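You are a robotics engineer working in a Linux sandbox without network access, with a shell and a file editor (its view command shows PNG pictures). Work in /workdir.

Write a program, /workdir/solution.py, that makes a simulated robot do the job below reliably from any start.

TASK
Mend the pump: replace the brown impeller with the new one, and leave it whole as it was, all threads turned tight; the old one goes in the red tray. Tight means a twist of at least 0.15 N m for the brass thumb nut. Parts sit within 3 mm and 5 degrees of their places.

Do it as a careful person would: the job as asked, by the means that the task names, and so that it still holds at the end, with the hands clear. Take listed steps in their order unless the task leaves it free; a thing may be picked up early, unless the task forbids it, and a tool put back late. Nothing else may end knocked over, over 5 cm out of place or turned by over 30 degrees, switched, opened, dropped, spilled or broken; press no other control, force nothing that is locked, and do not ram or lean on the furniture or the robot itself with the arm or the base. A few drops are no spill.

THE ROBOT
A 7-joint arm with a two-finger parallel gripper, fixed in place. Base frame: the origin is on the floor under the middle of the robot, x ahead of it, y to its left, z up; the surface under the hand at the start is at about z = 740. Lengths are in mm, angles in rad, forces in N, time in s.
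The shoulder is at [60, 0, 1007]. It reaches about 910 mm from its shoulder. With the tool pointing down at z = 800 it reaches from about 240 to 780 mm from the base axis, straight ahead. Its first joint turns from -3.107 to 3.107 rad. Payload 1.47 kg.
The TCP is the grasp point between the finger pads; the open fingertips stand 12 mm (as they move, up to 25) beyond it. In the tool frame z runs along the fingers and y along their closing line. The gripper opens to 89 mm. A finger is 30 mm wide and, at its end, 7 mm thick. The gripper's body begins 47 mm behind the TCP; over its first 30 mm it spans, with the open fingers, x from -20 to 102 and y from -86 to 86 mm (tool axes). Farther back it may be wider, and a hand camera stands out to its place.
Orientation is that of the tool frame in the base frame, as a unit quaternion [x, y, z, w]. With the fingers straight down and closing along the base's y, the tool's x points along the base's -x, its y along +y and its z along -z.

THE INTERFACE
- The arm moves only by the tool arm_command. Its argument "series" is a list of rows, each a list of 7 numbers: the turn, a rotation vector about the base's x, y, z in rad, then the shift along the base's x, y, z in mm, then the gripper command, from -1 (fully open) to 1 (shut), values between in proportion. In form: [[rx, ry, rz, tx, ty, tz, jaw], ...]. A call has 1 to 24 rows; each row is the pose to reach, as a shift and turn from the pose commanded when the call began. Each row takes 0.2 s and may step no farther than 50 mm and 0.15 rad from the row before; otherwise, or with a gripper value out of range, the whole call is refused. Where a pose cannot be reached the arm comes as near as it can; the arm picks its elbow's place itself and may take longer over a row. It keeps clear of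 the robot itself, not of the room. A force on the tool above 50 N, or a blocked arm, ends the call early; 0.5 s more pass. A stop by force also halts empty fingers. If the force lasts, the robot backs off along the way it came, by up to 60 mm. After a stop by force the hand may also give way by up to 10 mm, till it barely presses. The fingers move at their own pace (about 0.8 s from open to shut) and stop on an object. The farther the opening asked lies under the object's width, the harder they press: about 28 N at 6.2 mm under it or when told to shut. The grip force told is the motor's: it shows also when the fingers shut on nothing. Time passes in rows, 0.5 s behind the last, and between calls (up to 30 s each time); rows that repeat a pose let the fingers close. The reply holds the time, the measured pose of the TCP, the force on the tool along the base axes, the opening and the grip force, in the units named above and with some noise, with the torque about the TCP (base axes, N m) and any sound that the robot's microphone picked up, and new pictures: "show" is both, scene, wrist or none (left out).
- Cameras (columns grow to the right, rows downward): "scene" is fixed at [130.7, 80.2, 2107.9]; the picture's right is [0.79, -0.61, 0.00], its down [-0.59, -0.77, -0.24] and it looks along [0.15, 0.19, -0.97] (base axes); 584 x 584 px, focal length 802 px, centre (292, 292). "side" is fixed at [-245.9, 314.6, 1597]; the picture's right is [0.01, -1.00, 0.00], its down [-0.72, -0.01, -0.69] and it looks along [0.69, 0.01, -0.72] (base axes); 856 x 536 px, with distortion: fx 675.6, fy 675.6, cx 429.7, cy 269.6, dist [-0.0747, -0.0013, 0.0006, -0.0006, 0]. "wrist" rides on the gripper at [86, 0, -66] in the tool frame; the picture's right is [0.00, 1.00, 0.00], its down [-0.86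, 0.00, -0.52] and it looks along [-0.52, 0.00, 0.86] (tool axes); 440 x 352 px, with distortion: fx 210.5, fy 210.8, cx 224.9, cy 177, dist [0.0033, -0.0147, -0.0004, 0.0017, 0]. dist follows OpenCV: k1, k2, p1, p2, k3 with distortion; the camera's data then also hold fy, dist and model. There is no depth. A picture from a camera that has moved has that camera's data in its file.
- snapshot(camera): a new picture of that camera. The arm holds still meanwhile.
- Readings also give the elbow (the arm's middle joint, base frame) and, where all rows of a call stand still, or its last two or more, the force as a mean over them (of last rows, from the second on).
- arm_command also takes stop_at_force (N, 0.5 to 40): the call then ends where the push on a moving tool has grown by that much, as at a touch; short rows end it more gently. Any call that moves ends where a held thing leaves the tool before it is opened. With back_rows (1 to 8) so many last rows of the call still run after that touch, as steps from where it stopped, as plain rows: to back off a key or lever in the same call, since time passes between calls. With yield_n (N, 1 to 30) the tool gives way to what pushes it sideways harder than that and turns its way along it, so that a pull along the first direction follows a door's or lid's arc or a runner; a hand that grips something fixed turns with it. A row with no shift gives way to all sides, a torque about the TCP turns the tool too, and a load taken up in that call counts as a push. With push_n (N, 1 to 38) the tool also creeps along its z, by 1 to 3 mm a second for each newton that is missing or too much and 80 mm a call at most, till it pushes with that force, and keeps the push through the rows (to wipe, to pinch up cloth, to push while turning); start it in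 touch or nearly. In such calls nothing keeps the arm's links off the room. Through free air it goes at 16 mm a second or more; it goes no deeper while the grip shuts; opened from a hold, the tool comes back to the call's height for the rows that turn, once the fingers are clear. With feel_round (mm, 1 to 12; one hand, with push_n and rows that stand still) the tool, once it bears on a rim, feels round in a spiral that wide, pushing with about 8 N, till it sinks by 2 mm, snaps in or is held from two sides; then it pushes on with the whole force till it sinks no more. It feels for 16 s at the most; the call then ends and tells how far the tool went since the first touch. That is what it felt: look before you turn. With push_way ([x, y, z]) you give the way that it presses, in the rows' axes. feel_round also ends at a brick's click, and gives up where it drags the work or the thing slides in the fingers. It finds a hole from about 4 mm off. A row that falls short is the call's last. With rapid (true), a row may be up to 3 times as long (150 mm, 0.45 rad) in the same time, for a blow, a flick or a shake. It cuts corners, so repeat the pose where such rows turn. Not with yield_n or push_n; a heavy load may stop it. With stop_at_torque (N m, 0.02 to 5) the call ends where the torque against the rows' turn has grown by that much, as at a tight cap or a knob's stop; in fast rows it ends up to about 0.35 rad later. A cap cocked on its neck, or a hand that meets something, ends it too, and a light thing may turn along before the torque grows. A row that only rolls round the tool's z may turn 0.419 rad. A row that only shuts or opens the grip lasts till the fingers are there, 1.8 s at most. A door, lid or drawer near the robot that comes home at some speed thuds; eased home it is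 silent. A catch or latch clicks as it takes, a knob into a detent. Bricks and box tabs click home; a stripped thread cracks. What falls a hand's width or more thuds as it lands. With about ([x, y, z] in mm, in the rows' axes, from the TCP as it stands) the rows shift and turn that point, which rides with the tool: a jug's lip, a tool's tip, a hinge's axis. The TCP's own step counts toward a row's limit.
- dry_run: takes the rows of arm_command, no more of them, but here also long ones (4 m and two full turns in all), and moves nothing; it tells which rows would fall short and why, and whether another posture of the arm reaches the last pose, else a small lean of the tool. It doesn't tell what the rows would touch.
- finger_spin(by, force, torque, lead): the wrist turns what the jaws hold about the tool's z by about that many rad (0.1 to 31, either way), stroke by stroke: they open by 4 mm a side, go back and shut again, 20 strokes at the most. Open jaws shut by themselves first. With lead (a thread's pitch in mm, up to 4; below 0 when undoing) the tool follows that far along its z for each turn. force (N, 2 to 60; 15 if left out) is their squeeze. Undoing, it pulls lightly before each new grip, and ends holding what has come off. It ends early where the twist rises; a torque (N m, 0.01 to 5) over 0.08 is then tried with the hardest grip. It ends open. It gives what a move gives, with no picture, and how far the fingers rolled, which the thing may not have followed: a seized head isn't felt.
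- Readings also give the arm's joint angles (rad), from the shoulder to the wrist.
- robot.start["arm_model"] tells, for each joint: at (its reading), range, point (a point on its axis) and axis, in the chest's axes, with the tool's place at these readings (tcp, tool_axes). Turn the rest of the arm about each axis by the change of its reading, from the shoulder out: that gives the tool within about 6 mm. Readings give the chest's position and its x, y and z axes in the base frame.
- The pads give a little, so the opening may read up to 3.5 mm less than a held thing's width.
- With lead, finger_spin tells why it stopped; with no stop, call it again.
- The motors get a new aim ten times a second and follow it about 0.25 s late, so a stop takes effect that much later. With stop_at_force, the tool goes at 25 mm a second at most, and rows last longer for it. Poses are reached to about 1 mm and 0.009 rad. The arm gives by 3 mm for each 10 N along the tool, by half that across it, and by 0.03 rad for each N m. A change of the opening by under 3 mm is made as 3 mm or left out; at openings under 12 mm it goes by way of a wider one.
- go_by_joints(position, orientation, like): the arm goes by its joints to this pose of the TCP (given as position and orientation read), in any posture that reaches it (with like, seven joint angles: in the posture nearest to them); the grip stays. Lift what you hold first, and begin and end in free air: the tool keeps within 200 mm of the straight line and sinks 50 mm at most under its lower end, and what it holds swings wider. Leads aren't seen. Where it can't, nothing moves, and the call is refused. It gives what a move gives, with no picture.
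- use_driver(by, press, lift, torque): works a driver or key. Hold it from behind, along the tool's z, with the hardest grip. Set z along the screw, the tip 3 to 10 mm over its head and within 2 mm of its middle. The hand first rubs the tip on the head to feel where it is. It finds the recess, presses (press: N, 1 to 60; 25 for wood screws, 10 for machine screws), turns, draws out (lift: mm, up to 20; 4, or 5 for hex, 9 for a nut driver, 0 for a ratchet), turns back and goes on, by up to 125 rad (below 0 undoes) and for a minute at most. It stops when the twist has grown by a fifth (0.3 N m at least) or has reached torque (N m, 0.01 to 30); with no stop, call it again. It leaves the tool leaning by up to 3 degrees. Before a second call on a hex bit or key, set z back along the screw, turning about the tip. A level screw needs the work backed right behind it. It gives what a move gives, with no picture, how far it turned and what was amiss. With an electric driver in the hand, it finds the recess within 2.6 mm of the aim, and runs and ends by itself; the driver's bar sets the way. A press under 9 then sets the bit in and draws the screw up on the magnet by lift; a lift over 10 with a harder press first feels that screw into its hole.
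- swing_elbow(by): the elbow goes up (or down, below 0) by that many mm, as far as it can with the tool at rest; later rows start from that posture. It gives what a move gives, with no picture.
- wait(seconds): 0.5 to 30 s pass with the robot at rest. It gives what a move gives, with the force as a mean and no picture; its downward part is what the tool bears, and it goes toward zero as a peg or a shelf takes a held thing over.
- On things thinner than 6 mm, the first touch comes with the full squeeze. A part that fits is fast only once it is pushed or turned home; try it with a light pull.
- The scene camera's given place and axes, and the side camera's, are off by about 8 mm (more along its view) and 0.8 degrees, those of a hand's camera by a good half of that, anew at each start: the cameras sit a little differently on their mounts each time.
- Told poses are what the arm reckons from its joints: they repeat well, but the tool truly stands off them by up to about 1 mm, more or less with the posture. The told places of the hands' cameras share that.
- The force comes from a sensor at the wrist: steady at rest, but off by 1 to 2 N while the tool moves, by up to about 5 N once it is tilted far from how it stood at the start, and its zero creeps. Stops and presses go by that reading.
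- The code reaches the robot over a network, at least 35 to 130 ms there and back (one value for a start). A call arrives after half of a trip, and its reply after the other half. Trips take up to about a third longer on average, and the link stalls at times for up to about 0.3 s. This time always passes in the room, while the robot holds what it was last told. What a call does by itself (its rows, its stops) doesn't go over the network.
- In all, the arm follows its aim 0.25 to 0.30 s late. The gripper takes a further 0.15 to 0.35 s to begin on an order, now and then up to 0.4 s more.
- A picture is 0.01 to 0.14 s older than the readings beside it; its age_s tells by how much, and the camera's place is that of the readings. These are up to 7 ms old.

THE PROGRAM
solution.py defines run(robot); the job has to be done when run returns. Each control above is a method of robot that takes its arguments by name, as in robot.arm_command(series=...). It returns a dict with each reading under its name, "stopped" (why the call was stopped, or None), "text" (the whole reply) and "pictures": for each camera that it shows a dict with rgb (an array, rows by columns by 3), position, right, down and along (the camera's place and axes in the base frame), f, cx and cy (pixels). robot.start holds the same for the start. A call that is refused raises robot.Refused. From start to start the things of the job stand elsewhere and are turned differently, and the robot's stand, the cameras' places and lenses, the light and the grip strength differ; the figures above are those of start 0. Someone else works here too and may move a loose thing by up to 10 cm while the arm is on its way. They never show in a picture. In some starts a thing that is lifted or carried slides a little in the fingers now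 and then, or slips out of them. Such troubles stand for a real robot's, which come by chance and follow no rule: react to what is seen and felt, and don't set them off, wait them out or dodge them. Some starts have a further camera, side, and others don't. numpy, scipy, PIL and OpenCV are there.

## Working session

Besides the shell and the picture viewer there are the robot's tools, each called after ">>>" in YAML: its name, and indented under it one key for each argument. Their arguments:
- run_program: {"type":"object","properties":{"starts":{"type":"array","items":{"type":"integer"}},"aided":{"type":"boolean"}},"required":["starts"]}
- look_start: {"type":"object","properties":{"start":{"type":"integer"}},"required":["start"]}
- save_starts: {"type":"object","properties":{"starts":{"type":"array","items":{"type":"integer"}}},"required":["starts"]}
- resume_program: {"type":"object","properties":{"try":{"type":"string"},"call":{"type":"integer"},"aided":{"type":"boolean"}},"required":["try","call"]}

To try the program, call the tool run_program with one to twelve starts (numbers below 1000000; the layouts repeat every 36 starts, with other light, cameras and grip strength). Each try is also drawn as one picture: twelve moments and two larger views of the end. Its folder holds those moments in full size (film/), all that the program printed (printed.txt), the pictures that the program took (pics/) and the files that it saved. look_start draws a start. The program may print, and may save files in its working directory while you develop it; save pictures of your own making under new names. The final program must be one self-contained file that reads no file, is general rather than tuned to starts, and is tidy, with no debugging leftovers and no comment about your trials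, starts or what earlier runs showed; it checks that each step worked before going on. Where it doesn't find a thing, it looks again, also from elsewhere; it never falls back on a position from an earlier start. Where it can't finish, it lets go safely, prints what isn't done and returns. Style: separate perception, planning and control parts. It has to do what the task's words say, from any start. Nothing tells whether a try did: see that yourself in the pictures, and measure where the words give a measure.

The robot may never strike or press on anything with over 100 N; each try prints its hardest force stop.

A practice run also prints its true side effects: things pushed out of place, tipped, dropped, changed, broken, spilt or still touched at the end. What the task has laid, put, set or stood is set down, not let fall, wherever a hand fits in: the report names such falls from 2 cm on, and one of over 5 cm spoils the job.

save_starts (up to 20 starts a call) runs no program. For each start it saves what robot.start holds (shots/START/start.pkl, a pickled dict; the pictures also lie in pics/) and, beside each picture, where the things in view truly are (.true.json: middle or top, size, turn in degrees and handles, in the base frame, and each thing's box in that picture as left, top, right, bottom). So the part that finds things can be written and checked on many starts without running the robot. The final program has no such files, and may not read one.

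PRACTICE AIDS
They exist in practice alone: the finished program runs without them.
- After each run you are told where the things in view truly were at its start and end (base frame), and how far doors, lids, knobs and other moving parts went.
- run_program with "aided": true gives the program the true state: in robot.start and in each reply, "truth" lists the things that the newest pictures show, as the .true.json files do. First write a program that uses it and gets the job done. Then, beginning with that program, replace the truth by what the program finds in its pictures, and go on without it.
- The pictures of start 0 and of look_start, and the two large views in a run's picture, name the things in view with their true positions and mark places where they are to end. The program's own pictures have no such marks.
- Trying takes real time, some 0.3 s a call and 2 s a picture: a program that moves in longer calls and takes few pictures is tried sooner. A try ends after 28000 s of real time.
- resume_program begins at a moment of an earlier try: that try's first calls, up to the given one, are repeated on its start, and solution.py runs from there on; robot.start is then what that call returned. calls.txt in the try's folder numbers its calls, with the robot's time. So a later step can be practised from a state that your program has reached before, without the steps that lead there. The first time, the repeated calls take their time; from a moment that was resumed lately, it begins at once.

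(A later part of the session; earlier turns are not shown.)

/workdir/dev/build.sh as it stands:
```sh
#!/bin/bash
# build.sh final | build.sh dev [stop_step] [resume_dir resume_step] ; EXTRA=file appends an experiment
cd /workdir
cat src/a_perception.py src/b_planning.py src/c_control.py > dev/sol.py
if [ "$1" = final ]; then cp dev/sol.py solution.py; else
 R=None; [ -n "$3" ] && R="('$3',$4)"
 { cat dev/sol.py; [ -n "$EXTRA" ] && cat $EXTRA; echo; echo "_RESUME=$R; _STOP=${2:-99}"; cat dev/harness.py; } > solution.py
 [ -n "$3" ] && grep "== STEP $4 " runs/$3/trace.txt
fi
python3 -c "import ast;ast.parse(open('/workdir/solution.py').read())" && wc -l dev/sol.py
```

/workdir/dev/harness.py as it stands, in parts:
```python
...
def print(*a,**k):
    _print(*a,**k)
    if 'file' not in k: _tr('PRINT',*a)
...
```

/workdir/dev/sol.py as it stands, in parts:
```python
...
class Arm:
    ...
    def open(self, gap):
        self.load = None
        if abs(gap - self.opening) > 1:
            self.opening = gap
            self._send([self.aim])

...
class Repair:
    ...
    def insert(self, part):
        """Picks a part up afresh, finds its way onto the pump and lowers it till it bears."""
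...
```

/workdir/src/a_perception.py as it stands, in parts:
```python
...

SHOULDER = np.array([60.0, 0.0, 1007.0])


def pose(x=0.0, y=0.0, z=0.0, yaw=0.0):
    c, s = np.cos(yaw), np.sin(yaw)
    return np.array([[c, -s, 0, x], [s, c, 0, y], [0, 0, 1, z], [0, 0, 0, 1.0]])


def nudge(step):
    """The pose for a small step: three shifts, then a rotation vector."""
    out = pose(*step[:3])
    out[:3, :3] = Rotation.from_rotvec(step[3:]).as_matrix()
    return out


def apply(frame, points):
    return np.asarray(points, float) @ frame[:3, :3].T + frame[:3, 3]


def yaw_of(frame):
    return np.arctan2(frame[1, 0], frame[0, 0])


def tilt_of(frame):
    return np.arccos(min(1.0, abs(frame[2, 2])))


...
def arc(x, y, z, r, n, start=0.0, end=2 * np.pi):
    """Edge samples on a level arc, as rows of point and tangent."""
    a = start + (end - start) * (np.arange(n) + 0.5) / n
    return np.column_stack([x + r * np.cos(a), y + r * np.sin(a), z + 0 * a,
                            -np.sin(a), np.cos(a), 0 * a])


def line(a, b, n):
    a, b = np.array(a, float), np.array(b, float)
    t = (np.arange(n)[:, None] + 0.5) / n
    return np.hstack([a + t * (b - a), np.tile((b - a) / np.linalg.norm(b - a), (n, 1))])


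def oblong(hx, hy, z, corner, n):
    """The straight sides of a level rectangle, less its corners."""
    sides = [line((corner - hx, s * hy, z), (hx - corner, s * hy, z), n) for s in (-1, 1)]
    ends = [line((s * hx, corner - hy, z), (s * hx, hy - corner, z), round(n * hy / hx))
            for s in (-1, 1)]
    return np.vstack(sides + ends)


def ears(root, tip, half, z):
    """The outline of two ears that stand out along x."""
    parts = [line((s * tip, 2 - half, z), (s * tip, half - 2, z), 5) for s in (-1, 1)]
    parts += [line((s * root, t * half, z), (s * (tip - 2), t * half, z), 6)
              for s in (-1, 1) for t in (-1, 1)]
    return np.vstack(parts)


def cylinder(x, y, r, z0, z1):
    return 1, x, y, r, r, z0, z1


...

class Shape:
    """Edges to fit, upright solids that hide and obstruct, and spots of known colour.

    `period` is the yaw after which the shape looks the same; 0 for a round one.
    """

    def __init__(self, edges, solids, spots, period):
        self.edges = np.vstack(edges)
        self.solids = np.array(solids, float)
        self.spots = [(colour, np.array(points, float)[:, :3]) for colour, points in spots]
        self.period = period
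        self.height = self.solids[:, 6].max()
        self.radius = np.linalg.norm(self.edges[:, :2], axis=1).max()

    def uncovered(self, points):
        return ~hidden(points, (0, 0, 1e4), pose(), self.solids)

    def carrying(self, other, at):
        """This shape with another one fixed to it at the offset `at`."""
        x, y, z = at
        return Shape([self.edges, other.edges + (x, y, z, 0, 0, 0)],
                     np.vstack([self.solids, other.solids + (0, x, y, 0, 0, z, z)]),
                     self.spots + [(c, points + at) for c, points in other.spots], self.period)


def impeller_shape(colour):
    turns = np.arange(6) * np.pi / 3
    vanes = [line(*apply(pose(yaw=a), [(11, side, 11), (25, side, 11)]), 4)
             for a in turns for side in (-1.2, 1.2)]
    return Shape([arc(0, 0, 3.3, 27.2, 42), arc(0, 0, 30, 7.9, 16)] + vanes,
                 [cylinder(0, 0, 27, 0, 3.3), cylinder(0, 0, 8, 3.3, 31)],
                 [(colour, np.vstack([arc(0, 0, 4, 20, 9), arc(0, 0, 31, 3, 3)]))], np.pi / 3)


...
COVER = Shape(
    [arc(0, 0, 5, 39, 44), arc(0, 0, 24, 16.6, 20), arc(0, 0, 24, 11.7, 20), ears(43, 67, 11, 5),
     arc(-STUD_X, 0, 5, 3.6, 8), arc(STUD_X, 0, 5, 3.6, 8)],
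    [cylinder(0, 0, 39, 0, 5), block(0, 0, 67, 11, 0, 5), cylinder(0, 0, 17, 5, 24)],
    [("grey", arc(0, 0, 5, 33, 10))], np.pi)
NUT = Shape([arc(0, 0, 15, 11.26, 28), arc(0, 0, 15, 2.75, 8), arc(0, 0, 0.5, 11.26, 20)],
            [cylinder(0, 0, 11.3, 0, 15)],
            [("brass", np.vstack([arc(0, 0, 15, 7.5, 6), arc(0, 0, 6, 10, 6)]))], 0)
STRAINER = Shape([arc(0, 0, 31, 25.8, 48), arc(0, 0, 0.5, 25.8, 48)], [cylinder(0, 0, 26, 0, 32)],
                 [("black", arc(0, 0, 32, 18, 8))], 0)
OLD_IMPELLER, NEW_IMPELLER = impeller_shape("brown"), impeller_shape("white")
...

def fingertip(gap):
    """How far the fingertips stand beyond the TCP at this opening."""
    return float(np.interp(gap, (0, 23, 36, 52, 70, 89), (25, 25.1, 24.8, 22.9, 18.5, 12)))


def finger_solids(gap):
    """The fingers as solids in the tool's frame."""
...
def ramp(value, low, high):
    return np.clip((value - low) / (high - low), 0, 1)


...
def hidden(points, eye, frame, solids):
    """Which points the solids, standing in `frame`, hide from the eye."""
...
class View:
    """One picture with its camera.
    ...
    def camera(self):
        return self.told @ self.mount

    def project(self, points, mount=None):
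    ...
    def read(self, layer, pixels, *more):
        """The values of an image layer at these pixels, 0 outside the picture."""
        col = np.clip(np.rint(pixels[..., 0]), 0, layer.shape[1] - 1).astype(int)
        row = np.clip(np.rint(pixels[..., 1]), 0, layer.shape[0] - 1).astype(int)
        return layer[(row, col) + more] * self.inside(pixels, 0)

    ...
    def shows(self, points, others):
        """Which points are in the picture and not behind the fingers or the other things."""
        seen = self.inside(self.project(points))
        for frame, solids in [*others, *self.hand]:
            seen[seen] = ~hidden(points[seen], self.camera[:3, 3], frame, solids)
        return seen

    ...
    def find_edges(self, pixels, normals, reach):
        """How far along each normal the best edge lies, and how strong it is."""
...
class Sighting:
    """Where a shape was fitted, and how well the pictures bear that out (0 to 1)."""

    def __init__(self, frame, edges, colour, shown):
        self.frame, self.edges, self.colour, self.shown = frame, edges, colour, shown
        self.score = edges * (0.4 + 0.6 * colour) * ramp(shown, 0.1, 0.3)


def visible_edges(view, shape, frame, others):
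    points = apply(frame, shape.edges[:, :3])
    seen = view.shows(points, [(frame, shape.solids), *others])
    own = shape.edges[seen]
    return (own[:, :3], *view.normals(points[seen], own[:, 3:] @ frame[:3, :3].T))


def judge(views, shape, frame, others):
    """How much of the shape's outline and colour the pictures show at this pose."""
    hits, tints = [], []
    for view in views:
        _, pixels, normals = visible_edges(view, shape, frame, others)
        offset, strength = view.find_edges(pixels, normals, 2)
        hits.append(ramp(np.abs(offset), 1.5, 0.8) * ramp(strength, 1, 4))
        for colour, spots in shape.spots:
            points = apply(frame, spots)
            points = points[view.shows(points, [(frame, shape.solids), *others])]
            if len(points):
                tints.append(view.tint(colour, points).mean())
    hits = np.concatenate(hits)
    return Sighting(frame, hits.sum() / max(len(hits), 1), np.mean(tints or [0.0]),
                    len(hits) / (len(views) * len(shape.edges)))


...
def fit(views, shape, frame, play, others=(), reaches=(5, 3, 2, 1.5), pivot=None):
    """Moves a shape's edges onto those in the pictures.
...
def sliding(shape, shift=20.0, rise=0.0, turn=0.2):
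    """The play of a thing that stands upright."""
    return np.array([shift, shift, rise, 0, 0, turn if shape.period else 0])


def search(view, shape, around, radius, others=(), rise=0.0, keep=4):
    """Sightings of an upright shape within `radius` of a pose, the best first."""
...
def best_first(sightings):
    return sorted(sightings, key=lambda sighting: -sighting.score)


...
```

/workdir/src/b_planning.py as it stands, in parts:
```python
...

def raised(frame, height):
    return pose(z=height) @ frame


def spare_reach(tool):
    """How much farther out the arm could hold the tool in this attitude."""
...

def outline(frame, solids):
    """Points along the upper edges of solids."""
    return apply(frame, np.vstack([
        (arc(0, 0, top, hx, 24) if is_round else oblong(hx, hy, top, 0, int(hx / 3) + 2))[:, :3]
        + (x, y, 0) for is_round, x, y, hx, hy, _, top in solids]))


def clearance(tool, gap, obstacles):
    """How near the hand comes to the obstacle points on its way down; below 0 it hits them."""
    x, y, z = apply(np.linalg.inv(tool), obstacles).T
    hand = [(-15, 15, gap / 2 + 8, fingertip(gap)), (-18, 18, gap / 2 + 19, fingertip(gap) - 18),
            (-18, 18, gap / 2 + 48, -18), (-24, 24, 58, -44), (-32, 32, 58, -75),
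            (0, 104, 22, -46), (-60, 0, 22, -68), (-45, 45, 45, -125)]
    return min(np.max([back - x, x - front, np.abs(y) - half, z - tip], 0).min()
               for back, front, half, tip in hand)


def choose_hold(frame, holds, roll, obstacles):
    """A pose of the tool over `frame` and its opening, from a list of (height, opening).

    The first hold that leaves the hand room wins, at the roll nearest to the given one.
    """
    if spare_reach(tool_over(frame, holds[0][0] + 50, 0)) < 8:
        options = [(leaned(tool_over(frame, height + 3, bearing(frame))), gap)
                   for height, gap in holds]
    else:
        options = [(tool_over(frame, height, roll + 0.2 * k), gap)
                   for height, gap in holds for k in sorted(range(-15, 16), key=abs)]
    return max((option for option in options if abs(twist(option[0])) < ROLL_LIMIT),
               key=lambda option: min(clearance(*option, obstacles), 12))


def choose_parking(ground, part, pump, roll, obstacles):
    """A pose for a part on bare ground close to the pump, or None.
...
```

```bash
cd /workdir; sed -n 380,701p src/c_control.py; cat dev/harness.py; cat dev/x_slip.py; ls dev runs | head -120
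```

```text
    def steps(self):
        bench = self.bench
        return [("find the pump", self.find_pump),
                ("find the new impeller and the red tray", bench.survey, [bench.new, bench.tray]),
                ("take off the strainer", self.take_off, bench.strainer),
                ("take off the first nut", self.take_off, bench.nuts[0]),
                ("take off the second nut", self.take_off, bench.nuts[1]),
                ("take off the cover", self.take_off, bench.cover),
                ("put the brown impeller in the red tray", self.scrap, bench.old),
                ("press on the new impeller", self.press_on, bench.new),
                ("put on the cover", self.put_on, bench.cover),
                ("screw on the second nut", self.screw_on, bench.nuts[1]),
                ("screw on the first nut", self.screw_on, bench.nuts[0]),
                ("put the pump back in its place", self.push_back),
                ("press on the strainer", self.press_on, bench.strainer),
                ("see that the brown impeller is in the red tray", self.scrap, bench.old)]

    def find_pump(self):
        self.bench.find_pump()
        self.bench.calibrate()

    # ---- Taking hold

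    def grasp(self, part, frame, tool):
        """Comes down from just above a part whose pose is known and closes on it."""
        arm = self.arm
        arm.move(raised(tool, part.shape.height + fingertip(arm.gap) + 4
                        - (tool[2, 3] - frame[2, 3])), 6, stop_at_force=8)
        if arm.touch(arm.aim[2, 3] - tool[2, 3], 5, 3):
            if arm.tool[2, 3] - fingertip(arm.gap) > frame[2, 3] + part.shape.height - 7:
                raise Mishap(f"the fingers met something on their way to the {part.name}")
            arm.rise(1)
        arm.grip(part.width)
        part.in_hand = np.linalg.inv(arm.tool) @ frame
        part.in_hand[1, 3] = 0

    def grasp_fitted(self, part):
        arm, bench = self.arm, self.bench
        arm.open(part.open_gap)
        bench.sight(bench.pump)
        hover = part.proud + part.shape.height + fingertip(part.open_gap) + 18
        bench.travel(drawn_in(tool_over(bench.seat_of(part), hover, bench.square_roll())))
        bench.measure_pump()
        frame = raised(bench.seat_of(part), part.proud)
        self.grasp(part, frame, tool_over(frame, part.grip_height, bench.square_roll()))

    def pick_up(self, part):
        """Finds a loose part, measures it from two places and lifts it."""
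        arm, bench = self.arm, self.bench
        views = [bench.sight(part)]
        roll = bench.square_roll()
        if part.shape.period:
            roll += wrap(yaw_of(part.frame) - yaw_of(bench.pump.frame), part.shape.period)
        tool, gap = choose_hold(part.frame, part.holds(), roll, bench.obstacles(part))
        hold = np.linalg.inv(pose(*part.frame[:3, 3])) @ tool
        arm.open(gap)
        bench.travel(raised(tool, part.shape.height + fingertip(gap) + 20 - hold[2, 3]))
        views.append(bench.look())
        others = bench.others(part)
        seen = fit(views, part.shape, part.frame, sliding(part.shape, rise=8), others,
                   (8, 5, 3, 2, 1.5))
        if judge(views[1:], part.shape, seen.frame, others).score < SEEN:
            raise Mishap(f"the {part.name} is not where it was")
        part.frame = seen.frame
        self.grasp(part, part.frame, pose(*part.frame[:3, 3]) @ hold)
        part.state = "held"
        arm.rise(15, 5)

    # ---- Letting go

    def set_down(self, part, tool):
        """Lowers the held part until it stands, near this pose of the tool, and lets go."""
        arm = self.arm
        self.bench.travel(raised(tool, 20))
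        if not arm.touch(32, 2.5, 1.5):
            raise Mishap(f"nothing bears the {part.name} there")
        frame = arm.tool @ part.in_hand
        arm.open(part.open_gap)
        part.state, part.frame = "loose", pose(*frame[:3, 3], yaw_of(frame))
        arm.rise(part.shape.height + 12)

    def parking(self, part):
        """Where to put a part down, with the cover's place kept free."""
        bench = self.bench
        pump, roll, obstacles = bench.pump.frame, bench.square_roll(), bench.obstacles()
        spot = None
        if bench.cover.state == "fitted":
            kept = choose_parking(bench.ground, bench.cover, pump, roll, obstacles)
            if kept is not None:
                spot = choose_parking(bench.ground, part, pump, roll,
                                      np.vstack([obstacles, outline(kept, COVER.solids)]))
        return choose_parking(bench.ground, part, pump, roll, obstacles) if spot is None else spot

    def park(self, part):
        bench, spot = self.bench, None
        for _ in range(4):
            last, spot = spot, self.parking(part)
            if spot is None:
                bench.survey([])
                raise Mishap(f"there is no room to put the {part.name} down")
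            roll = bench.square_roll() + yaw_of(spot) - yaw_of(bench.pump.frame)
            if last is not None and apart(spot, last) < 25:
                break
            bench.refresh(bench.overhead(spot, roll, 0))
        try:
            self.set_down(part, holding(part.in_hand, spot, roll))
        except Mishap:
            if self.arm.load is not None:
                bench.ground.forbid(spot, 25)
            raise

    def in_tray(self, part):
        bench = self.bench
        bench.sight(bench.tray)
        bench.sight(part)
        offset = apply(np.linalg.inv(bench.tray.frame), part.frame[:3, 3])
        return (np.abs(offset[:2]) < (42, 27)).all()

    def scrap(self, part):
        bench = self.bench
        if part.state == "loose" and self.in_tray(part):
            return
        self.free(part)
        bench.sight(bench.tray)
        tray = bench.tray.frame
        shortfall = max(0.0, 25 - spare_reach(tool_over(tray, 60, 0)))
        toward = apply(np.linalg.inv(tray), SHOULDER)[:2]
        offset = np.clip(toward / np.linalg.norm(toward) * shortfall, (-22, -9), (22, 9))
        tool, _ = choose_hold(tray @ pose(*offset, 4), [(part.in_hand[2, 3], part.open_gap)],
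                              bench.square_roll(), bench.obstacles(bench.tray))
        self.set_down(part, tool)
        if not self.in_tray(part):
            raise Mishap(f"the {part.name} is not in the red tray")

    # ---- Taking apart

    def take_off(self, part):
        self.free(part)
        self.park(part)

    def free(self, part):
        """Gets a part into the hand, off the pump or from where it lies."""
        arm, bench = self.arm, self.bench
        if part.state == "loose":
            self.pick_up(part)
        if part.state == "fitted":
            if part in bench.nuts:
                self.unscrew(part)
            else:
                self.grasp_fitted(part)
            if not arm.rise(part.entry - part.proud + 5, 1.5, stop_at_force=40):
                raise Mishap(f"the {part.name} does not come off")
            part.state = "held"
            if part in bench.nuts:
                bench.settle()

    def unscrew(self, nut):
        self.draw_near()
        self.grasp_fitted(nut)
        for _ in range(5):
            nut.proud -= PITCH * self.arm.screw(-5, PITCH)
            nut.proud = min(nut.proud, THREAD)
            if self.arm.load is not None:
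                return
            self.arm.grip(nut.width)
        raise Mishap("a thumb nut does not come off")

    def drag(self, shift):
        """Slides the pump over the worktop by the spigot of its cover."""
        arm, bench = self.arm, self.bench
        self.grasp_fitted(bench.cover)
        start = arm.tool[:3, 3]
        arm.follow(glide(arm.aim, pose(*shift) @ arm.aim, 1.5), stop_at_force=20)
        went = (arm.tool[:3, 3] - start) * (1, 1, 0)
        self.dragged, bench.pump.frame = self.dragged + went, pose(*went) @ bench.pump.frame
        arm.open(bench.cover.open_gap)
        arm.rise(25)

    def draw_near(self):
        """Brings the pump nearer if one of its nuts is out of reach."""
        bench = self.bench
        tools = [tool_over(bench.seat_of(nut), nut.grip_height + 20, 0) for nut in bench.nuts]
        shift = max((drawn_in(tool, 18)[:3, 3] - tool[:3, 3] for tool in tools), key=np.linalg.norm)
        if np.linalg.norm(shift) > 8:
            self.drag(shift)

    def push_back(self):
        if np.linalg.norm(self.dragged) > 3:
            self.drag(-self.dragged)

    # ---- Putting together

    def seating_pose(self, part, height):
        """The tool's pose that holds the part this high over its seat."""
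        return holding(part.in_hand, raised(self.bench.seat_of(part), height),
                       self.bench.square_roll(), part.shape.period)

    def above_seat(self, part):
        return (self.arm.tool @ part.in_hand)[2, 3] - self.bench.seat_of(part)[2, 3]

    def insert(self, part):
        """Picks a part up afresh, finds its way onto the pump and lowers it till it bears."""
        arm, bench = self.arm, self.bench
        if part.state == "held":
            self.park(part)
        if part in bench.nuts:
            self.draw_near()
        self.pick_up(part)
        bench.sight(bench.pump)
        bench.travel(self.seating_pose(part, part.entry + 10))
        bench.measure_held(part, bench.measure_pump())
        for offset in [(0, 0), *arc(0, 0, 0, 0.9, 5)[::-1, :2]]:
            arm.move(pose(*offset) @ self.seating_pose(part, part.entry + 2.5))
            arm.touch(part.entry + 5)
            if self.above_seat(part) < part.entry - 2.5:
                return
        arm.push(8, 5, feel_round=4)
        if self.above_seat(part) > part.entry - 2.5:
            raise Mishap(f"the {part.name} did not find its way")

    def leave(self, part, proud):
        self.arm.open(part.open_gap)
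        part.state, part.proud = "fitted", proud
        self.arm.rise(part.shape.height + 8, 5)

    def put_on(self, part):
        self.insert(part)
        if self.above_seat(part) > 1:
            self.arm.push(6, yield_n=2)
        if self.above_seat(part) > 2.5:
            raise Mishap(f"the {part.name} does not go down")
        self.leave(part, 0.0)

    def press_on(self, part):
        """Sets a push fit on its place, then presses it home with the shut fingers."""
        arm, bench = self.arm, self.bench
        if part.state != "fitted":
            arm.sounds = ""
            self.insert(part)
            arm.push(8, yield_n=2)
            if self.above_seat(part) > part.entry - 5:
                raise Mishap(f"the {part.name} does not go down")
            self.leave(part, max(0.0, self.above_seat(part)))
        else:
            bench.sight(bench.pump)
        top = tool_over(bench.seat_of(part), part.shape.height + fingertip(0), bench.square_roll())
        arm.open(0)
        arm.move(raised(top, part.proud + 6), 6, stop_at_force=8)
        if not arm.touch(part.proud + 10):
            raise Mishap(f"the {part.name} was not felt")
        for force in (12, 25, 38):
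            if "snap" not in arm.sounds:
                arm.push(force)
        if "snap" not in arm.sounds:
            arm.rise(-22, 1)
        part.proud = arm.tool[2, 3] - top[2, 3]
        bench.settle()
        if part.proud > 2.5:
            self.free(part)
            raise Mishap(f"the {part.name} does not go home")
        part.proud = 0.0

    def screw_on(self, nut):
        """Sets a nut on its stud and turns it down until it is tight."""
        arm, bench = self.arm, self.bench
        if nut.state != "fitted":
            self.insert(nut)
            self.leave(nut, THREAD)
        self.grasp_fitted(nut)
        left, tight = nut.proud, False
        for _ in range(6):
            if not tight and left > -2.5:
                left -= PITCH * arm.screw((left + 3) / PITCH, PITCH, torque=TIGHT)
                nut.proud, tight = max(left, 0.0), "torque asked" in arm.text
        arm.open(nut.open_gap)
        bench.settle()
        if not tight or left > 2:
            nut.proud = nut.proud if tight else THREAD / 2
            self.free(nut)
            raise Mishap("a thumb nut does not run down its thread")
        nut.proud = 0.0

    # ---- Mishaps

    def recover(self):
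        """Makes the hand safe after a mishap, so that the step can begin anew."""
        arm, bench = self.arm, self.bench
        part = bench.held()
        if part is not None and arm.load is None:
            part.state, part.frame = "loose", None
        if bench.held() is None and arm.gap > 5:
            arm.open(min(89, max(arm.opening, arm.gap + 8)))
        if bench.pump.frame is not None:
            bench.settle()

    def attempt(self, name, step, *arguments):
        for tries in range(7):
            try:
                if tries:
                    self.recover()
                step(*arguments)
                return True
            except Mishap as mishap:
                print(f"While trying to {name}: {mishap}.")
        return False

    def finish(self):
        """Puts down what is still in the hand and draws the hand clear."""
        self.recover()
        if self.bench.held() is not None:
            self.park(self.bench.held())
            self.bench.settle()


def run(robot):
    repair = Repair(robot)
    steps = repair.steps()
    for k, step in enumerate(steps):
        if not repair.attempt(*step):
            print("Not done:", "; ".join(name for name, *_ in steps[k:]))
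            break
    repair.attempt("draw the hand clear", repair.finish)


# ================= DEV HARNESS (not part of the final program) =================
import pickle as _pk, time as _time, sys as _sys, traceback as _tb, os as _os
np.set_printoptions(precision=2, suppress=True, linewidth=250)
_T=open('trace.txt','w'); _LOG=[]; _N=[0]; _TRUTH={}; _t0=_time.time()
def _tr(*a): print(*a,file=_T); _T.flush()
def _stack():
    f=_sys._getframe(2); out=[]
    while f:
        n=f.f_code.co_name
        if not n.startswith(('_','<')) and n not in('run','attempt','follow','call','wrapped','main') and f.f_code.co_filename==_stack.__code__.co_filename: out.append(n)
        f=f.f_back
    return '.'.join(out[::-1][-3:])
_LAST={}
def _moves(o):
    by={}
    for x in o.get('truth') or []:
        if 'centre' in x: by.setdefault(x['name'],[]).append(x)
    for n,xs in by.items():
        for x in xs:
            c=np.array(x['centre']); old=_LAST.setdefault(n,[])
            if not any(np.linalg.norm(c-p)<6 and abs(x.get('tilt',0)-t)<5 for p,t in old[-3:]):
                _tr('     TRUE',n,c,x['yaw'],x.get('tilt')); old.append((c,x.get('tilt',0)))
class _Robot:
    def __init__(s,r): s._r=r; s.start=r.start; s.Refused=r.Refused; s.last=r.start
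    def __getattr__(s,name):
        fn=getattr(s._r,name)
        def call(**kw):
            where=_stack()
            try: o=fn(**kw)
            except s.Refused as e: _tr('REFUSED',name,where,e,kw); raise
            _N[0]+=1
            for x in (o.get('truth') or []): _TRUTH.setdefault(x['name'],[]); _TRUTH[x['name']]=[y for y in o['truth'] if y['name']==x['name']]
            if name=='snapshot':
                _LOG.append((_N[0],where,{**s.last,**o})); _tr(_N[0],where,'PIC',len(_LOG)-1); _moves(o); return o
            s.last=o
            R=Rotation.from_quat(o['orientation']).as_matrix(); q=o['joint angles']
            ex=[l for l in o['text'].split('\n') if l and not l.startswith(('clock','position','orientation','ft_force','wrist_torque','finger_','joint','elbow','chest','stopped'))]
            op={k:v for k,v in kw.items() if k not in('series','position','orientation','like')}
            _tr(_N[0],where,f"t={o['clock']:.1f} n={len(kw.get('series',[]))} p={o['position']} r={np.degrees(np.arctan2(R[1,0],R[0,0])):.1f} tl={np.degrees(np.arccos(min(1,-R[2,2]))):.1f} F={o['ft_force']} Tz={o['wrist_torque'][2]} g={o['finger_gap']}/{o['finger_force']} q={q[0]:.2f},{q[2]:.2f},{q[6]:.2f}".replace(', ',','),op or '',('STOP '+o['stopped'][:110]) if o['stopped'] else '',' | '.join(ex).replace('mean force: ','m')[:200])
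            return o
        return call
def _S(s): return 'None' if s is None else f'{s.frame[:3,3]} yaw={np.degrees(yaw_of(s.frame)):.1f} tilt={np.degrees(tilt_of(s.frame)):.1f} e={s.edges:.2f} c={s.colour:.2f} sh={s.shown:.2f} S={s.score:.2f}'
_fit=fit
def fit(views,shape,frame,play,*a,**k):
    r=_fit(views,shape,frame,play,*a,**k); n=_sys._getframe(1).f_code.co_name
    if n not in('<listcomp>','<genexpr>','search','spot','locate'): _tr('     fit',n,_S(r),'d',r.frame[:3,3]-frame[:3,3]); _FITS.append((len(_LOG)-1,n,shape,r.frame,views[-1].mount))
    return r
_FITS=[]
def _wrap(cls,name,show):
    f=getattr(cls,name,None)
    if f is None: return
    def wrapped(self,*a,**k):
        r=f(self,*a,**k); show(self,r,*a); return r
    setattr(cls,name,wrapped)
_locate=locate
def locate(views,shape,*a):
    r=_locate(views,shape,*a)
    for x in r[:3]: _tr('     locate',_S(x))
    return r
def _spot(b,r,thing,view,*a):
    _tr('     spot',thing.name,_S(r),'' if r is None or thing.frame is None else f'd={apart(r.frame,thing.frame):.1f}')
    if r is not None: _FITS.append((len(_LOG)-1,'spot',b.shape_of(thing),r.frame,view.mount))
_wrap(Bench,'spot',_spot)
_wrap(Bench,'calibrate',lambda b,r:_tr('     mount',b.mount[:3,3],np.degrees(Rotation.from_matrix(b.mount[:3,:3]).as_rotvec()),'pump',b.pump.frame[:3,3],np.degrees(yaw_of(b.pump.frame))))
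_wrap(Bench,'measure_held',lambda b,r,p,*a:_tr('     in_hand',p.name,p.in_hand[:3,3],round(np.degrees(yaw_of(p.in_hand)),2),round(np.degrees(tilt_of(p.in_hand)),2)))
_wrap(Repair,'grasp',lambda b,r,p,*a:_tr('     grasped',p.name,p.in_hand[:3,3],round(np.degrees(yaw_of(p.in_hand)),2)))
_wrap(Repair,'above_seat',lambda b,r,p:_tr('     above_seat',p.name,round(r,2),(b.arm.tool@p.in_hand)[:2,3]-b.bench.seat_of(p)[:2,3]))
_print=print
def print(*a,**k):
    _print(*a,**k)
    if 'file' not in k: _tr('PRINT',*a)
_attempt=Repair.attempt
def _att(self,name,*a):
    names=[s[0] for s in self.steps()]; k=names.index(name) if name in names else 99
    if _RESUME and k<_RESUME[1]: return True
    if k>=_STOP and k!=99: raise SystemExit
    r=self.arm.robot; self.arm.robot=None
    import copy
    def dump(o):
        return {k:([x.__dict__ for x in v] if k=='views' else v.__dict__ if k=='ground' and v else v) for k,v in o.__dict__.items() if k not in('arm','bench','robot','shape','parts','nuts','pump','tray','strainer','cover','old','new')}
    b=self.bench
    _pk.dump((_N[0],dump(self),dump(self.arm),dump(b),[dump(t) for t in (b.pump,b.tray,*b.parts)]),open(f'ck{k}.pkl','wb')); self.arm.robot=r
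    _tr(f'===== STEP {k} {name} after call {_N[0]} real {_time.time()-_t0:.0f}s')
    return _attempt(self,name,*a)
Repair.attempt=_att
_init=Repair.__init__
def _ini(self,robot):
    _init(self,robot)
    if _RESUME:
        n,a,b,c,ts=_pk.load(open(f'/workdir/runs/{_RESUME[0]}/ck{_RESUME[1]}.pkl','rb')); _N[0]=n
        self.__dict__.update(a); self.arm.__dict__.update(b); self.bench.__dict__.update(c)
        vs=[View.__new__(View) for _ in c['views']]
        for v,d in zip(vs,c['views']): v.__dict__.update(d)
        self.bench.views=vs
        if c['ground']: self.bench.ground=Ground.__new__(Ground); self.bench.ground.__dict__.update(c['ground'])
        for t,d in zip((self.bench.pump,self.bench.tray,*self.bench.parts),ts): t.__dict__.update(d)
Repair.__init__=_ini
_run=run
def run(robot):
    r=_Robot(robot)
    try: _run(r)
    except SystemExit: pass
    except Exception: _tr(_tb.format_exc()); _print(_tb.format_exc()[-900:])
    _tr('END',_N[0],f'real {_time.time()-_t0:.0f}s',__import__('resource').getrusage(0).ru_maxrss//1024,'MB')
    _pk.dump((_LOG,[(i,n,s.__dict__,f,m) for i,n,s,f,m in _FITS]),open('log.pkl','wb'))
_wrap(Repair,'parking',lambda b,r,p:_tr('     parking',p.name,None if r is None else (r[:3,3],round(np.degrees(yaw_of(r))))))
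def _cycle(self, part):
    self.free(part)
    self.bench.sight(self.bench.pump)
    self.park(part)
def _steps(self):
    b=self.bench
    out=[("find the pump", self.find_pump),("find the new impeller and the red tray", b.survey, [b.new, b.tray])]
    for k in range(3):
        out+=[(f"s{k}", self.cycle, b.strainer),(f"n{k}", self.cycle, b.new)]
    return out
Repair.cycle=_cycle; Repair.steps=_steps
dev:
build.sh
cols.pkl
crop.py
e1.py
e10.py
e11.py
e12.py
e2.py
e3.py
e4.py
e5.py
e6.py
e7.py
e8.py
e9.py
g1.py
g2.py
gm.py
h1.py
harness.py
lib0.py
mont.py
pr.sh
pv.py
show.py
slides.py
sol.py
t1.py
t2.py
t3.py
t4.py
t5.py
t6.py
t7.py
t8.py
t9.py
tr.sh
v
vis0.py
x1.py
x5.npy
x_slip.py

runs:
003_start32
004_start5
005_start5
006_start5
007_start5
008_start5
009_start5
010_start5
011_start5
012_start5
013_start5
014_start5
015_start5
016_start14
016_start30
017_start0
017_start14
018_start0
018_start11
018_start14
018_start2
019_start11
020_start0
020_start11
020_start14
020_start2
021_start0
021_start11
021_start14
021_start2
022_start1
022_start10
022_start11
022_start12
022_start2
022_start3
022_start4
022_start5
022_start6
022_start7
022_start8
022_start9
023_start13
023_start14
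023_start15
023_start16
023_start17
023_start18
023_start19
023_start20
023_start21
023_start22
```

```bash
cd /workdir; cp -r src src_023; cat dev/crop.py; cat dev/t9.py; cat dev/tr.sh; cat dev/show.py; grep -n "PIC\|PRINT\|TRUE\|mount" runs/023_start14/trace.txt | sed -n '/ 35[0-9] /,$p' | head -5; grep -n "PIC\|PRINT\|TRUE" runs/023_start14/trace.txt | cut -c1-110 | awk -F: '$1>400' | head -60
```

```text
# crop.py RUN name call[,call..] [half_mm] : crops around the true place of a thing
import sys,pickle,numpy as np,cv2
sys.path.insert(0,'dev'); import sol as S
L,F=pickle.load(open(f'runs/{sys.argv[1]}/log.pkl','rb')); mount=F[-1][4]; half=float(sys.argv[4]) if len(sys.argv)>4 else 25; out=[]
calls=[int(x) for x in sys.argv[3].split(',')]
for c in calls:
    n,w,o=min((l for l in L if 'wrist' in l[2]['pictures']),key=lambda l:abs(l[0]-c)); v=S.View(o['pictures']['wrist'],mount)
    xs=[x for x in o['truth'] if sys.argv[2] in x['name'] and 'centre' in x]
    x=min(xs,key=lambda x:np.linalg.norm(np.array(x['centre'])-o['position'])); p=np.array(x['centre']); px=v.project(p); r=half*v.focal[0]/((p-v.camera[:3,3])@v.camera[:3,2])
    M=np.array([[150/r,0,150-px[0]*150/r],[0,150/r,150-px[1]*150/r]]); im=cv2.warpAffine(np.asarray(o['pictures']['wrist']['rgb'])[...,::-1],M,(300,300),flags=cv2.INTER_CUBIC)
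    cv2.putText(im,f"{n} tilt {x.get('tilt')}",(4,14),0,.5,(0,255,0),1); out.append(im)
while len(out)%5 and len(out)>5: out.append(out[0]*0)
cv2.imwrite('dev/v/a.png',np.vstack([np.hstack(out[i:i+5]) for i in range(0,len(out),5)]))
import sys,pickle,time,resource; sys.path.insert(0,'dev'); import sol as S, numpy as np
print(resource.getrusage(0).ru_maxrss//1024)
st=pickle.load(open('shots/3/start.pkl','rb')); scene=S.View(st['pictures']['scene'])
eye, along = scene.camera[:3, 3], scene.camera[:3, 2]
middle = S.pose(*(eye + along * (743 - eye[2]) / along[2]))
class A: pass
b=S.Bench(A()); t=time.time(); f=S.search(scene,b.shape_of(b.pump),middle,700,rise=15); print(f[0].score,f[0].frame[:3,3],time.time()-t,resource.getrusage(0).ru_maxrss//1024)
L,F=pickle.load(open('runs/022_start4/log.pkl','rb')); n,a,bb,c,ts=pickle.load(open('runs/022_start4/ck2.pkl','rb'))
V=[]
for n,w,o in L[:16]:
    if 'wrist' in o['pictures']:
        T=S.pose(*o['position']); T[:3,:3]=S.Rotation.from_quat(o['orientation']).as_matrix(); V.append(S.View(o['pictures']['wrist'],c['mount'],[(T,S.finger_solids(o['finger_gap']))]))
print(len(V),resource.getrusage(0).ru_maxrss//1024); b.pump.frame=ts[0]['frame']; lev=S.raised(b.pump.frame,-3)
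t=time.time(); g=S.Ground(lev); g.add(V[-6:],b.others()); print(time.time()-t,resource.getrusage(0).ru_maxrss//1024)
for sh in (S.NEW_IMPELLER,S.RED_TRAY):
    t=time.time(); f=S.locate(V,sh,lev,520,b.others()); print([(round(x.score,2),x.frame[:3,3].round()) for x in f[:3]],time.time()-t,resource.getrusage(0).ru_maxrss//1024)
t=time.time(); print(S.choose_parking(g,b.cover,b.pump.frame,b.square_roll(),b.obstacles())[:3,3],time.time()-t)
#!/bin/bash
# tr.sh run from_step to_step : compact trace
awk -v a="$2" -v b="${3:-$2}" '/^===== STEP/{s=$3} s>=a && s<=b' runs/$1/trace.txt | sed 's/STOP stopped in row \([0-9]*\): the force on the tool changed.*asked; th/STOP\1 /; s/ q=[^ ]*//; s/stop_at_force/saf/; s/stop_at_torque/sat/; s/ tl=0\.[0-5]//; s/  */ /g; s/^\([0-9]*\) [a-z_]*\.\([a-z_]*\.[a-z_]*\)/\1 \2/; s/, /,/g; s/'"'"'//g' | cut -c1-${W:-200}
# show.py run pic pic ... : pictures with the fits made on them
from pv import *
run=sys.argv[1]; L,F=runlog(run); ims=[]; ks=[]
for a in sys.argv[2:]:
    ks+=list(range(int(a.split('-')[0]),int(a.split('-')[1])+1)) if '-' in a else [int(a)]
sc=2 if len(ks)<=4 else 1.3 if len(ks)<=9 else 1
for k in ks:
    fs=[f for f in F if f[0]==k]; v=viewof(L[k],fs[0][4] if fs else None)
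    ims.append(draw(v,[(f[2],f[3]) for f in fs],2))
mont(ims,2 if len(ks)<=4 else 3 if len(ks)<=9 else 4,sc/2*(0.9 if len(ks)<=4 else 1),'dev/v/a.png',[f'{k} {L[k][1][:30]}' for k in ks])
402:243 measure_pump.look.picture PIC 53
403:     TRUE grey pump cover [384. 591. 898.] 138.0 0
407:PRINT While trying to put on the cover: the cover sits askew in the fingers.
412:247 overhead.look.picture PIC 54
413:     TRUE grey pump cover [620. 356. 909.] -133.0 0
423:254 overhead.look.picture PIC 55
424:     TRUE grey pump cover [620. 356. 752.] -133.0 0
431:257 pick_up.look.picture PIC 56
439:263 overhead.look.picture PIC 57
440:     TRUE grey pump cover [341. 549. 916.] -45.0 0
445:266 measure_pump.look.picture PIC 58
446:     TRUE grey pump cover [384. 591. 905.] -45.0 0
460:272 overhead.look.picture PIC 59
461:     TRUE grey pump cover [384. 591. 878.] -46.0 0
467:276 pick_up.look.picture PIC 60
475:282 overhead.look.picture PIC 61
476:     TRUE brass thumb nut [342. 549. 919.] 131.0 0
481:285 measure_pump.look.picture PIC 62
482:     TRUE brass thumb nut [344. 631. 900.] 131.0 0
493:291 overhead.look.picture PIC 63
494:     TRUE brass thumb nut [345. 630. 884.] 131.0 0
495:     TRUE brass thumb nut [531. 276. 747.] -46.0 0
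500:294 measure_pump.look.picture PIC 64
514:305 overhead.look.picture PIC 65
515:     TRUE brass thumb nut [345. 631. 878.] 115.0 0
519:308 pick_up.look.picture PIC 66
527:PRINT While trying to screw on the first nut: the part slipped out of the fingers.
532:318 survey.look.picture PIC 67
533:     TRUE brass thumb nut [530. 270. 747.] -93.0 0
535:320 survey.look.picture PIC 68
537:322 survey.look.picture PIC 69
539:324 survey.look.picture PIC 70
541:326 survey.look.picture PIC 71
543:328 survey.look.picture PIC 72
547:330 overhead.look.picture PIC 73
552:334 pick_up.look.picture PIC 74
560:PRINT While trying to screw on the first nut: the part slipped out of the fingers.
565:344 survey.look.picture PIC 75
566:     TRUE brass thumb nut [437. 466. 753.] 44.0 180
568:346 survey.look.picture PIC 76
570:348 survey.look.picture PIC 77
572:350 survey.look.picture PIC 78
574:352 survey.look.picture PIC 79
576:354 survey.look.picture PIC 80
579:356 overhead.look.picture PIC 81
584:360 pick_up.look.picture PIC 82
592:366 overhead.look.picture PIC 83
593:     TRUE brass thumb nut [341. 549. 923.] 123.0 180
598:369 measure_pump.look.picture PIC 84
599:     TRUE brass thumb nut [345. 631. 878.] 115.0 0
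600:     TRUE brass thumb nut [423. 551. 903.] 123.0 180
611:375 overhead.look.picture PIC 85
612:     TRUE brass thumb nut [423. 550. 878.] 124.0 180
617:378 measure_pump.look.picture PIC 86
622:PRINT While trying to screw on the first nut: the fingers closed to 13.7 mm, not on the part.
628:387 overhead.look.picture PIC 87
633:390 measure_pump.look.picture PIC 88
647:402 overhead.look.picture PIC 89
652:405 measure_pump.look.picture PIC 90
662:PRINT While trying to screw on the first nut: a thumb nut does not run down its thread.
```

```bash
cd /workdir; python3 - <<'EOF'
import re
p='src/a_perception.py'; s=open(p).read()
def rep(a,b,n=1):
    global s
    assert s.count(a)>=1,a
    if n==1: assert s.count(a)==1,a
    s=s.replace(a,b)
rep('''def tilt_of(frame):
    return np.arccos(min(1.0, abs(frame[2, 2])))
''','''def tilt_of(frame):
    return np.arccos(np.clip(frame[2, 2], -1, 1))
''')
rep('''def apply(frame, points):''','''def pitch(angle):
    """The turn that tilts z toward x."""
    return nudge((0, 0, 0, 0, angle, 0))


def raised(frame, height):
    return pose(z=height) @ frame


def apply(frame, points):''')
rep('''def cylinder(x, y, r, z0, z1):''','''def rims(*circles):
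    """Edge samples on circles about z, each given by its radius and height."""
    return np.vstack([arc(0, 0, z, r, int(6 + 1.7 * r)) for r, z in circles])


def cylinder(x, y, r, z0, z1):''')
rep('''class Shape:
    """Edges to fit, upright solids that hide and obstruct, and spots of known colour.

    `period` is the yaw after which the shape looks the same; 0 for a round one.
    """

    def __init__(self, edges, solids, spots, period):
        self.edges = np.vstack(edges)
        self.solids = np.array(solids, float)
        self.spots = [(colour, np.array(points, float)[:, :3]) for colour, points in spots]
        self.period = period
        self.height = self.solids[:, 6].max()
        self.radius = np.linalg.norm(self.edges[:, :2], axis=1).max()

    def uncovered(self, points):
        return ~hidden(points, (0, 0, 1e4), pose(), self.solids)
''','''def outline(frame, solids):
    """Points along the upper and lower edges of solids."""
    return apply(frame, np.vstack([
        (arc(0, 0, z, hx, 24) if is_round else oblong(hx, hy, z, 0, int(hx / 3) + 2))[:, :3]
        + (x, y, 0) for is_round, x, y, hx, hy, *ends in solids for z in ends]))


class Shape:
    """Edges to fit, solids that hide and obstruct, and spots of known colour.

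    `period` is the yaw after which the shape looks the same; 0 for a round one.
    """

    rest = pose()

    def __init__(self, edges, solids, spots, period):
        self.edges = np.vstack(edges)
        self.solids = np.array(solids, float)
        self.spots = [(colour, np.array(points, float)[:, :3]) for colour, points in spots]
        self.period = period
        self.height = outline(self.rest, self.solids)[:, 2].max()
        self.radius = np.linalg.norm(self.edges[:, :2], axis=1).max()

    def body(self, frame):
        """The pose of the solids when the shape stands at `frame`, and the solids."""
        return frame @ self.rest, self.solids

    def edges_from(self, eye):
        return self.edges

    def uncovered(self, points):
        return ~hidden(points, ZENITH, *self.body(pose()))
''')
rep('''def impeller_shape(colour):''','''class Tipped(Shape):
    """An upright shape that has fallen over, toward x. `rest` is its pose on the ground."""

    def __init__(self, upright, edges, tilt):
        turn = pitch(tilt) @ pose(z=-upright.height / 2)
        self.rest = raised(turn, -outline(turn, upright.solids)[:, 2].min())
        self.solids, self.own_edges = upright.solids, edges
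        self.drums = [(r, low, high) for is_round, _, _, r, _, low, high in self.solids if is_round]
        skin = np.vstack([arc(0, 0, z, share * r, 8)[:, :3] for r, low, high in self.drums
                          for z, share in ((low, 0.8), ((low + high) / 2, 1), (high, 0.8))])
        skin, edges = apply(self.rest, skin), self.edges_from(ZENITH)
        skin = skin[self.uncovered(skin - (0, 0, 0.1)) & ~self.uncovered(skin - (0, 0, 4))]
        super().__init__([edges[self.uncovered(edges[:, :3])]], self.solids,
                         [(upright.spots[0][0], skin)],
                         2 * np.pi if tilt < 3 else upright.period * (upright.period > 2))

    def edges_from(self, eye):
        """The edges, and the lines along which the round sides turn away from the eye."""
        x, y, _ = apply(np.linalg.inv(self.rest), eye)
        edges = [self.own_edges]
        for (r, low, high), side in itertools.product(self.drums, (-1, 1)):
            if np.hypot(x, y) > 1.2 * r:
                turn = pose(yaw=np.arctan2(y, x) + side * np.arccos(r / np.hypot(x, y)))
                edges.append(line(*apply(turn, [(r, 0, low), (r, 0, high)]), int(high - low) // 3))
        edges = np.vstack(edges)
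        return np.hstack([apply(self.rest, edges[:, :3]), edges[:, 3:] @ self.rest[:3, :3].T])


def rests(upright, edges, *degrees):
    """The shapes of a part in all the ways that it can lie, the upright one first."""
    return [upright] + [Tipped(upright, edges, tilt) for tilt in np.radians(degrees)]


def impeller_shape(colour):''')
rep('''SHOULDER = np.array([60.0, 0.0, 1007.0])
''','''SHOULDER = np.array([60.0, 0.0, 1007.0])
ZENITH = np.array([0.0, 0.0, 1e4])
''')
rep('''NUT = Shape([arc(0, 0, 15, 11.26, 28), arc(0, 0, 15, 2.75, 8), arc(0, 0, 0.5, 11.26, 20)],
            [cylinder(0, 0, 11.3, 0, 15)],''','''NUT = Shape([arc(0, 0, 15, 11.26, 28), arc(0, 0, 15, 2.75, 8), arc(0, 0, 5, 11.26, 20)],
            [cylinder(0, 0, 11.3, 5, 15), cylinder(0, 0, 6.5, 0, 5)],''')
rep('''def fingertip(gap):''','''NUT_RESTS = rests(NUT, rims((11.26, 15), (2.75, 15), (11.26, 5), (6.5, 0), (3.3, 0)), 46, 90, 180)
STRAINER_RESTS = rests(STRAINER, rims((25.8, 31), (25.8, 0.5), (17.3, 0)), 90, 180)
COVER_RESTS = rests(COVER, np.vstack([rims((39, 0), (11.7, 0)), ears(43, 67, 11, 0)]), 180)
OLD_RESTS, NEW_RESTS = (rests(shape, rims((27.2, 0), (2.5, 0), (7.9, 30)), 131, 180)
                        for shape in (OLD_IMPELLER, NEW_IMPELLER))


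def fingertip(gap):''')
# move hidden() up into the geometry part
m=re.search(r'def hidden\(points.*?\n\n\n',s,re.S); h=m.group(0); s=s.replace(h,'')
rep('class Shape:\n',h+'class Shape:\n')
rep('''    def __init__(self, frame, edges, colour, shown):
        self.frame, self.edges, self.colour, self.shown = frame, edges, colour, shown
        self.score = edges * (0.4 + 0.6 * colour) * ramp(shown, 0.1, 0.3)
''','''    def __init__(self, shape, frame, hits, colour, shown):
        self.shape, self.frame, self.colour, self.shown = shape, frame, colour, shown
        self.edges = hits.sum() / max(len(hits), 1)
        self.score = self.edges * (0.4 + 0.6 * colour) * ramp(shown, 0.1, 0.3)
        self.evidence = (self.score - 0.5) * len(hits)
''')
rep('''    points = apply(frame, shape.edges[:, :3])
    seen = view.shows(points, [(frame, shape.solids), *others])
    own = shape.edges[seen]
''','''    edges = shape.edges_from(apply(np.linalg.inv(frame), view.camera[:3, 3]))
    points = apply(frame, edges[:, :3])
    seen = view.shows(points, [shape.body(frame), *others])
    own = edges[seen]
''')
rep('''points[view.shows(points, [(frame, shape.solids), *others])]''','''points[view.shows(points, [shape.body(frame), *others])]''')
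rep('''    return Sighting(frame, hits.sum() / max(len(hits), 1), np.mean(tints or [0.0]),
''','''    return Sighting(shape, frame, hits, np.mean(tints or [0.0]),
''')
open(p,'w').write(s)
p='src/b_planning.py'; s=open(p).read()
rep('''def raised(frame, height):
    return pose(z=height) @ frame


''','')
m=re.search(r'def outline\(frame.*?\n\n\n',s,re.S); s=s.replace(m.group(0),'')
open(p,'w').write(s)
EOF
dev/build.sh dev; cat > dev/r1.py <<'EOF'
# r1.py : all rests tried on logged pictures
import sys,pickle,time,numpy as np,cv2
sys.path.insert(0,'dev'); import sol as S
np.set_printoptions(precision=1,suppress=True,linewidth=200)
R={'nut':S.NUT_RESTS,'strainer':S.STRAINER_RESTS,'new':S.NEW_RESTS,'brown':S.OLD_RESTS,'cover':S.COVER_RESTS}
_c={}
def load(run):
    if run not in _c: _c.clear(); _c[run]=pickle.load(open(f'runs/{run}/log.pkl','rb'))
    return _c[run]
def view(run,call):
    L,F=load(run); n,w,o=min((l for l in L if 'wrist' in l[2]['pictures']),key=lambda l:abs(l[0]-call))
    T=S.pose(*o['position']); T[:3,:3]=S.Rotation.from_quat(o['orientation']).as_matrix()
    v=S.View(o['pictures']['wrist'],F[-1][4],[(T,S.finger_solids(o['finger_gap']))]); v.o=o; v.n=n; return v
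def truth(v,name):
    xs=[x for x in v.o['truth'] if name in x['name'] and 'centre' in x]
    return min(xs,key=lambda x:np.linalg.norm(np.array(x['centre'])-v.o['position']))
def crop(v,seen,half=35):
    p=S.apply(seen.frame,(0,0,seen.shape.height/2)); px=v.project(p); r=half*v.focal[0]/((p-v.camera[:3,3])@v.camera[:3,2]); k=110/r
    M=np.array([[k,0,110-px[0]*k],[0,k,110-px[1]*k]]); im=cv2.warpAffine(np.asarray(v.o['pictures']['wrist']['rgb'])[...,::-1],M,(220,220),flags=cv2.INTER_CUBIC)
    _,pix,nor=S.visible_edges(v,seen.shape,seen.frame,()); off,st=v.find_edges(pix,nor,2); hit=S.ramp(np.abs(off),1.5,.8)*S.ramp(st,1,4)
    for q,h in zip(pix,hit): cv2.circle(im,tuple(np.rint((q-px)*k+110).astype(int).tolist()),1,(0,255,0) if h>.5 else (0,0,255),-1)
    return im
def D(s): return f"t{np.degrees(S.tilt_of(s.shape.rest)):3.0f} {s.frame[:3,3]} y{np.degrees(S.yaw_of(s.frame)):4.0f} e{s.edges:.2f} c{s.colour:.2f} sh{s.shown:.2f} S{s.score:.2f} E{s.evidence:.0f}"
if __name__=='__main__':
    run,name=sys.argv[1:3]; V=[view(run,int(c)) for c in sys.argv[3].split(',')]; x=truth(V[0],name); print(x['centre'],x['yaw'],x.get('tilt'))
    g=S.pose(x['centre'][0]+10,x['centre'][1]-20,743); rows=[]
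    for sh in R[name]:
        t=time.time(); f=S.search(V[0],sh,g,140,rise=4); 
        if not f: print('none'); continue
        ff=S.best_first(S.fit(V,sh,a.frame,S.sliding(sh,rise=4),(),(8,5,3,2,1.5)) for a in f)
        print(D(f[0]),'|',D(ff[0]),f'{time.time()-t:.1f}s'); rows.append(np.vstack([crop(v,ff[0],20 if name=='nut' else 38) for v in V]))
    cv2.imwrite('dev/v/a.png',np.hstack(rows))
EOF
python3 dev/r1.py 023_start14 nut 356,360; python3 dev/r1.py 023_start14 nut 330,334;python3 dev/r1.py 023_start14 nut 356,360 >/dev/null
```

```text
1435 dev/sol.py
[437.0, 466.0, 753.0] 44.0 180
t  0 [436.  465.5 744.4] y   0 e1.00 c0.77 sh0.82 S0.86 E17 | t  0 [436.  465.3 742. ] y   0 e0.89 c0.88 sh0.83 S0.82 E30 0.2s
t 46 [437.2 466.  742.4] y-157 e0.72 c0.61 sh0.98 S0.55 E3 | t 46 [434.6 466.5 742.8] y -42 e0.64 c0.72 sh0.91 S0.53 E3 0.3s
t 90 [439.5 465.5 742.6] y-178 e0.49 c0.49 sh0.74 S0.34 E-12 | t 90 [432.  466.5 739.8] y -15 e0.44 c0.86 sh0.70 S0.40 E-13 0.3s
t180 [435.9 465.5 746.3] y   0 e0.79 c0.75 sh0.94 S0.67 E12 | t180 [436.  465.4 746.3] y   0 e0.79 c0.86 sh0.95 S0.73 E33 0.2s
[530.0, 270.0, 747.0] -93.0 0
t  0 [529.4 270.  740.9] y   0 e1.00 c0.79 sh0.82 S0.87 E17 | t  0 [529.5 269.9 740.4] y   0 e1.00 c0.89 sh0.83 S0.94 E41 0.2s
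t 46 [530.1 271.2 741. ] y-122 e0.74 c0.56 sh0.98 S0.55 E3 | t 46 [529.8 268.2 738.3] y 112 e0.60 c0.81 sh0.95 S0.53 E3 0.3s
t 90 [532.8 270.4 742.2] y-172 e0.47 c0.48 sh0.75 S0.32 E-13 | t 90 [525.4 266.5 736.7] y  39 e0.45 c0.76 sh0.69 S0.39 E-15 0.3s
t180 [529.3 269.9 743.1] y   0 e0.76 c0.76 sh0.94 S0.65 E11 | t180 [529.5 269.8 745.3] y   0 e0.72 c0.88 sh0.94 S0.67 E25 0.2s
```

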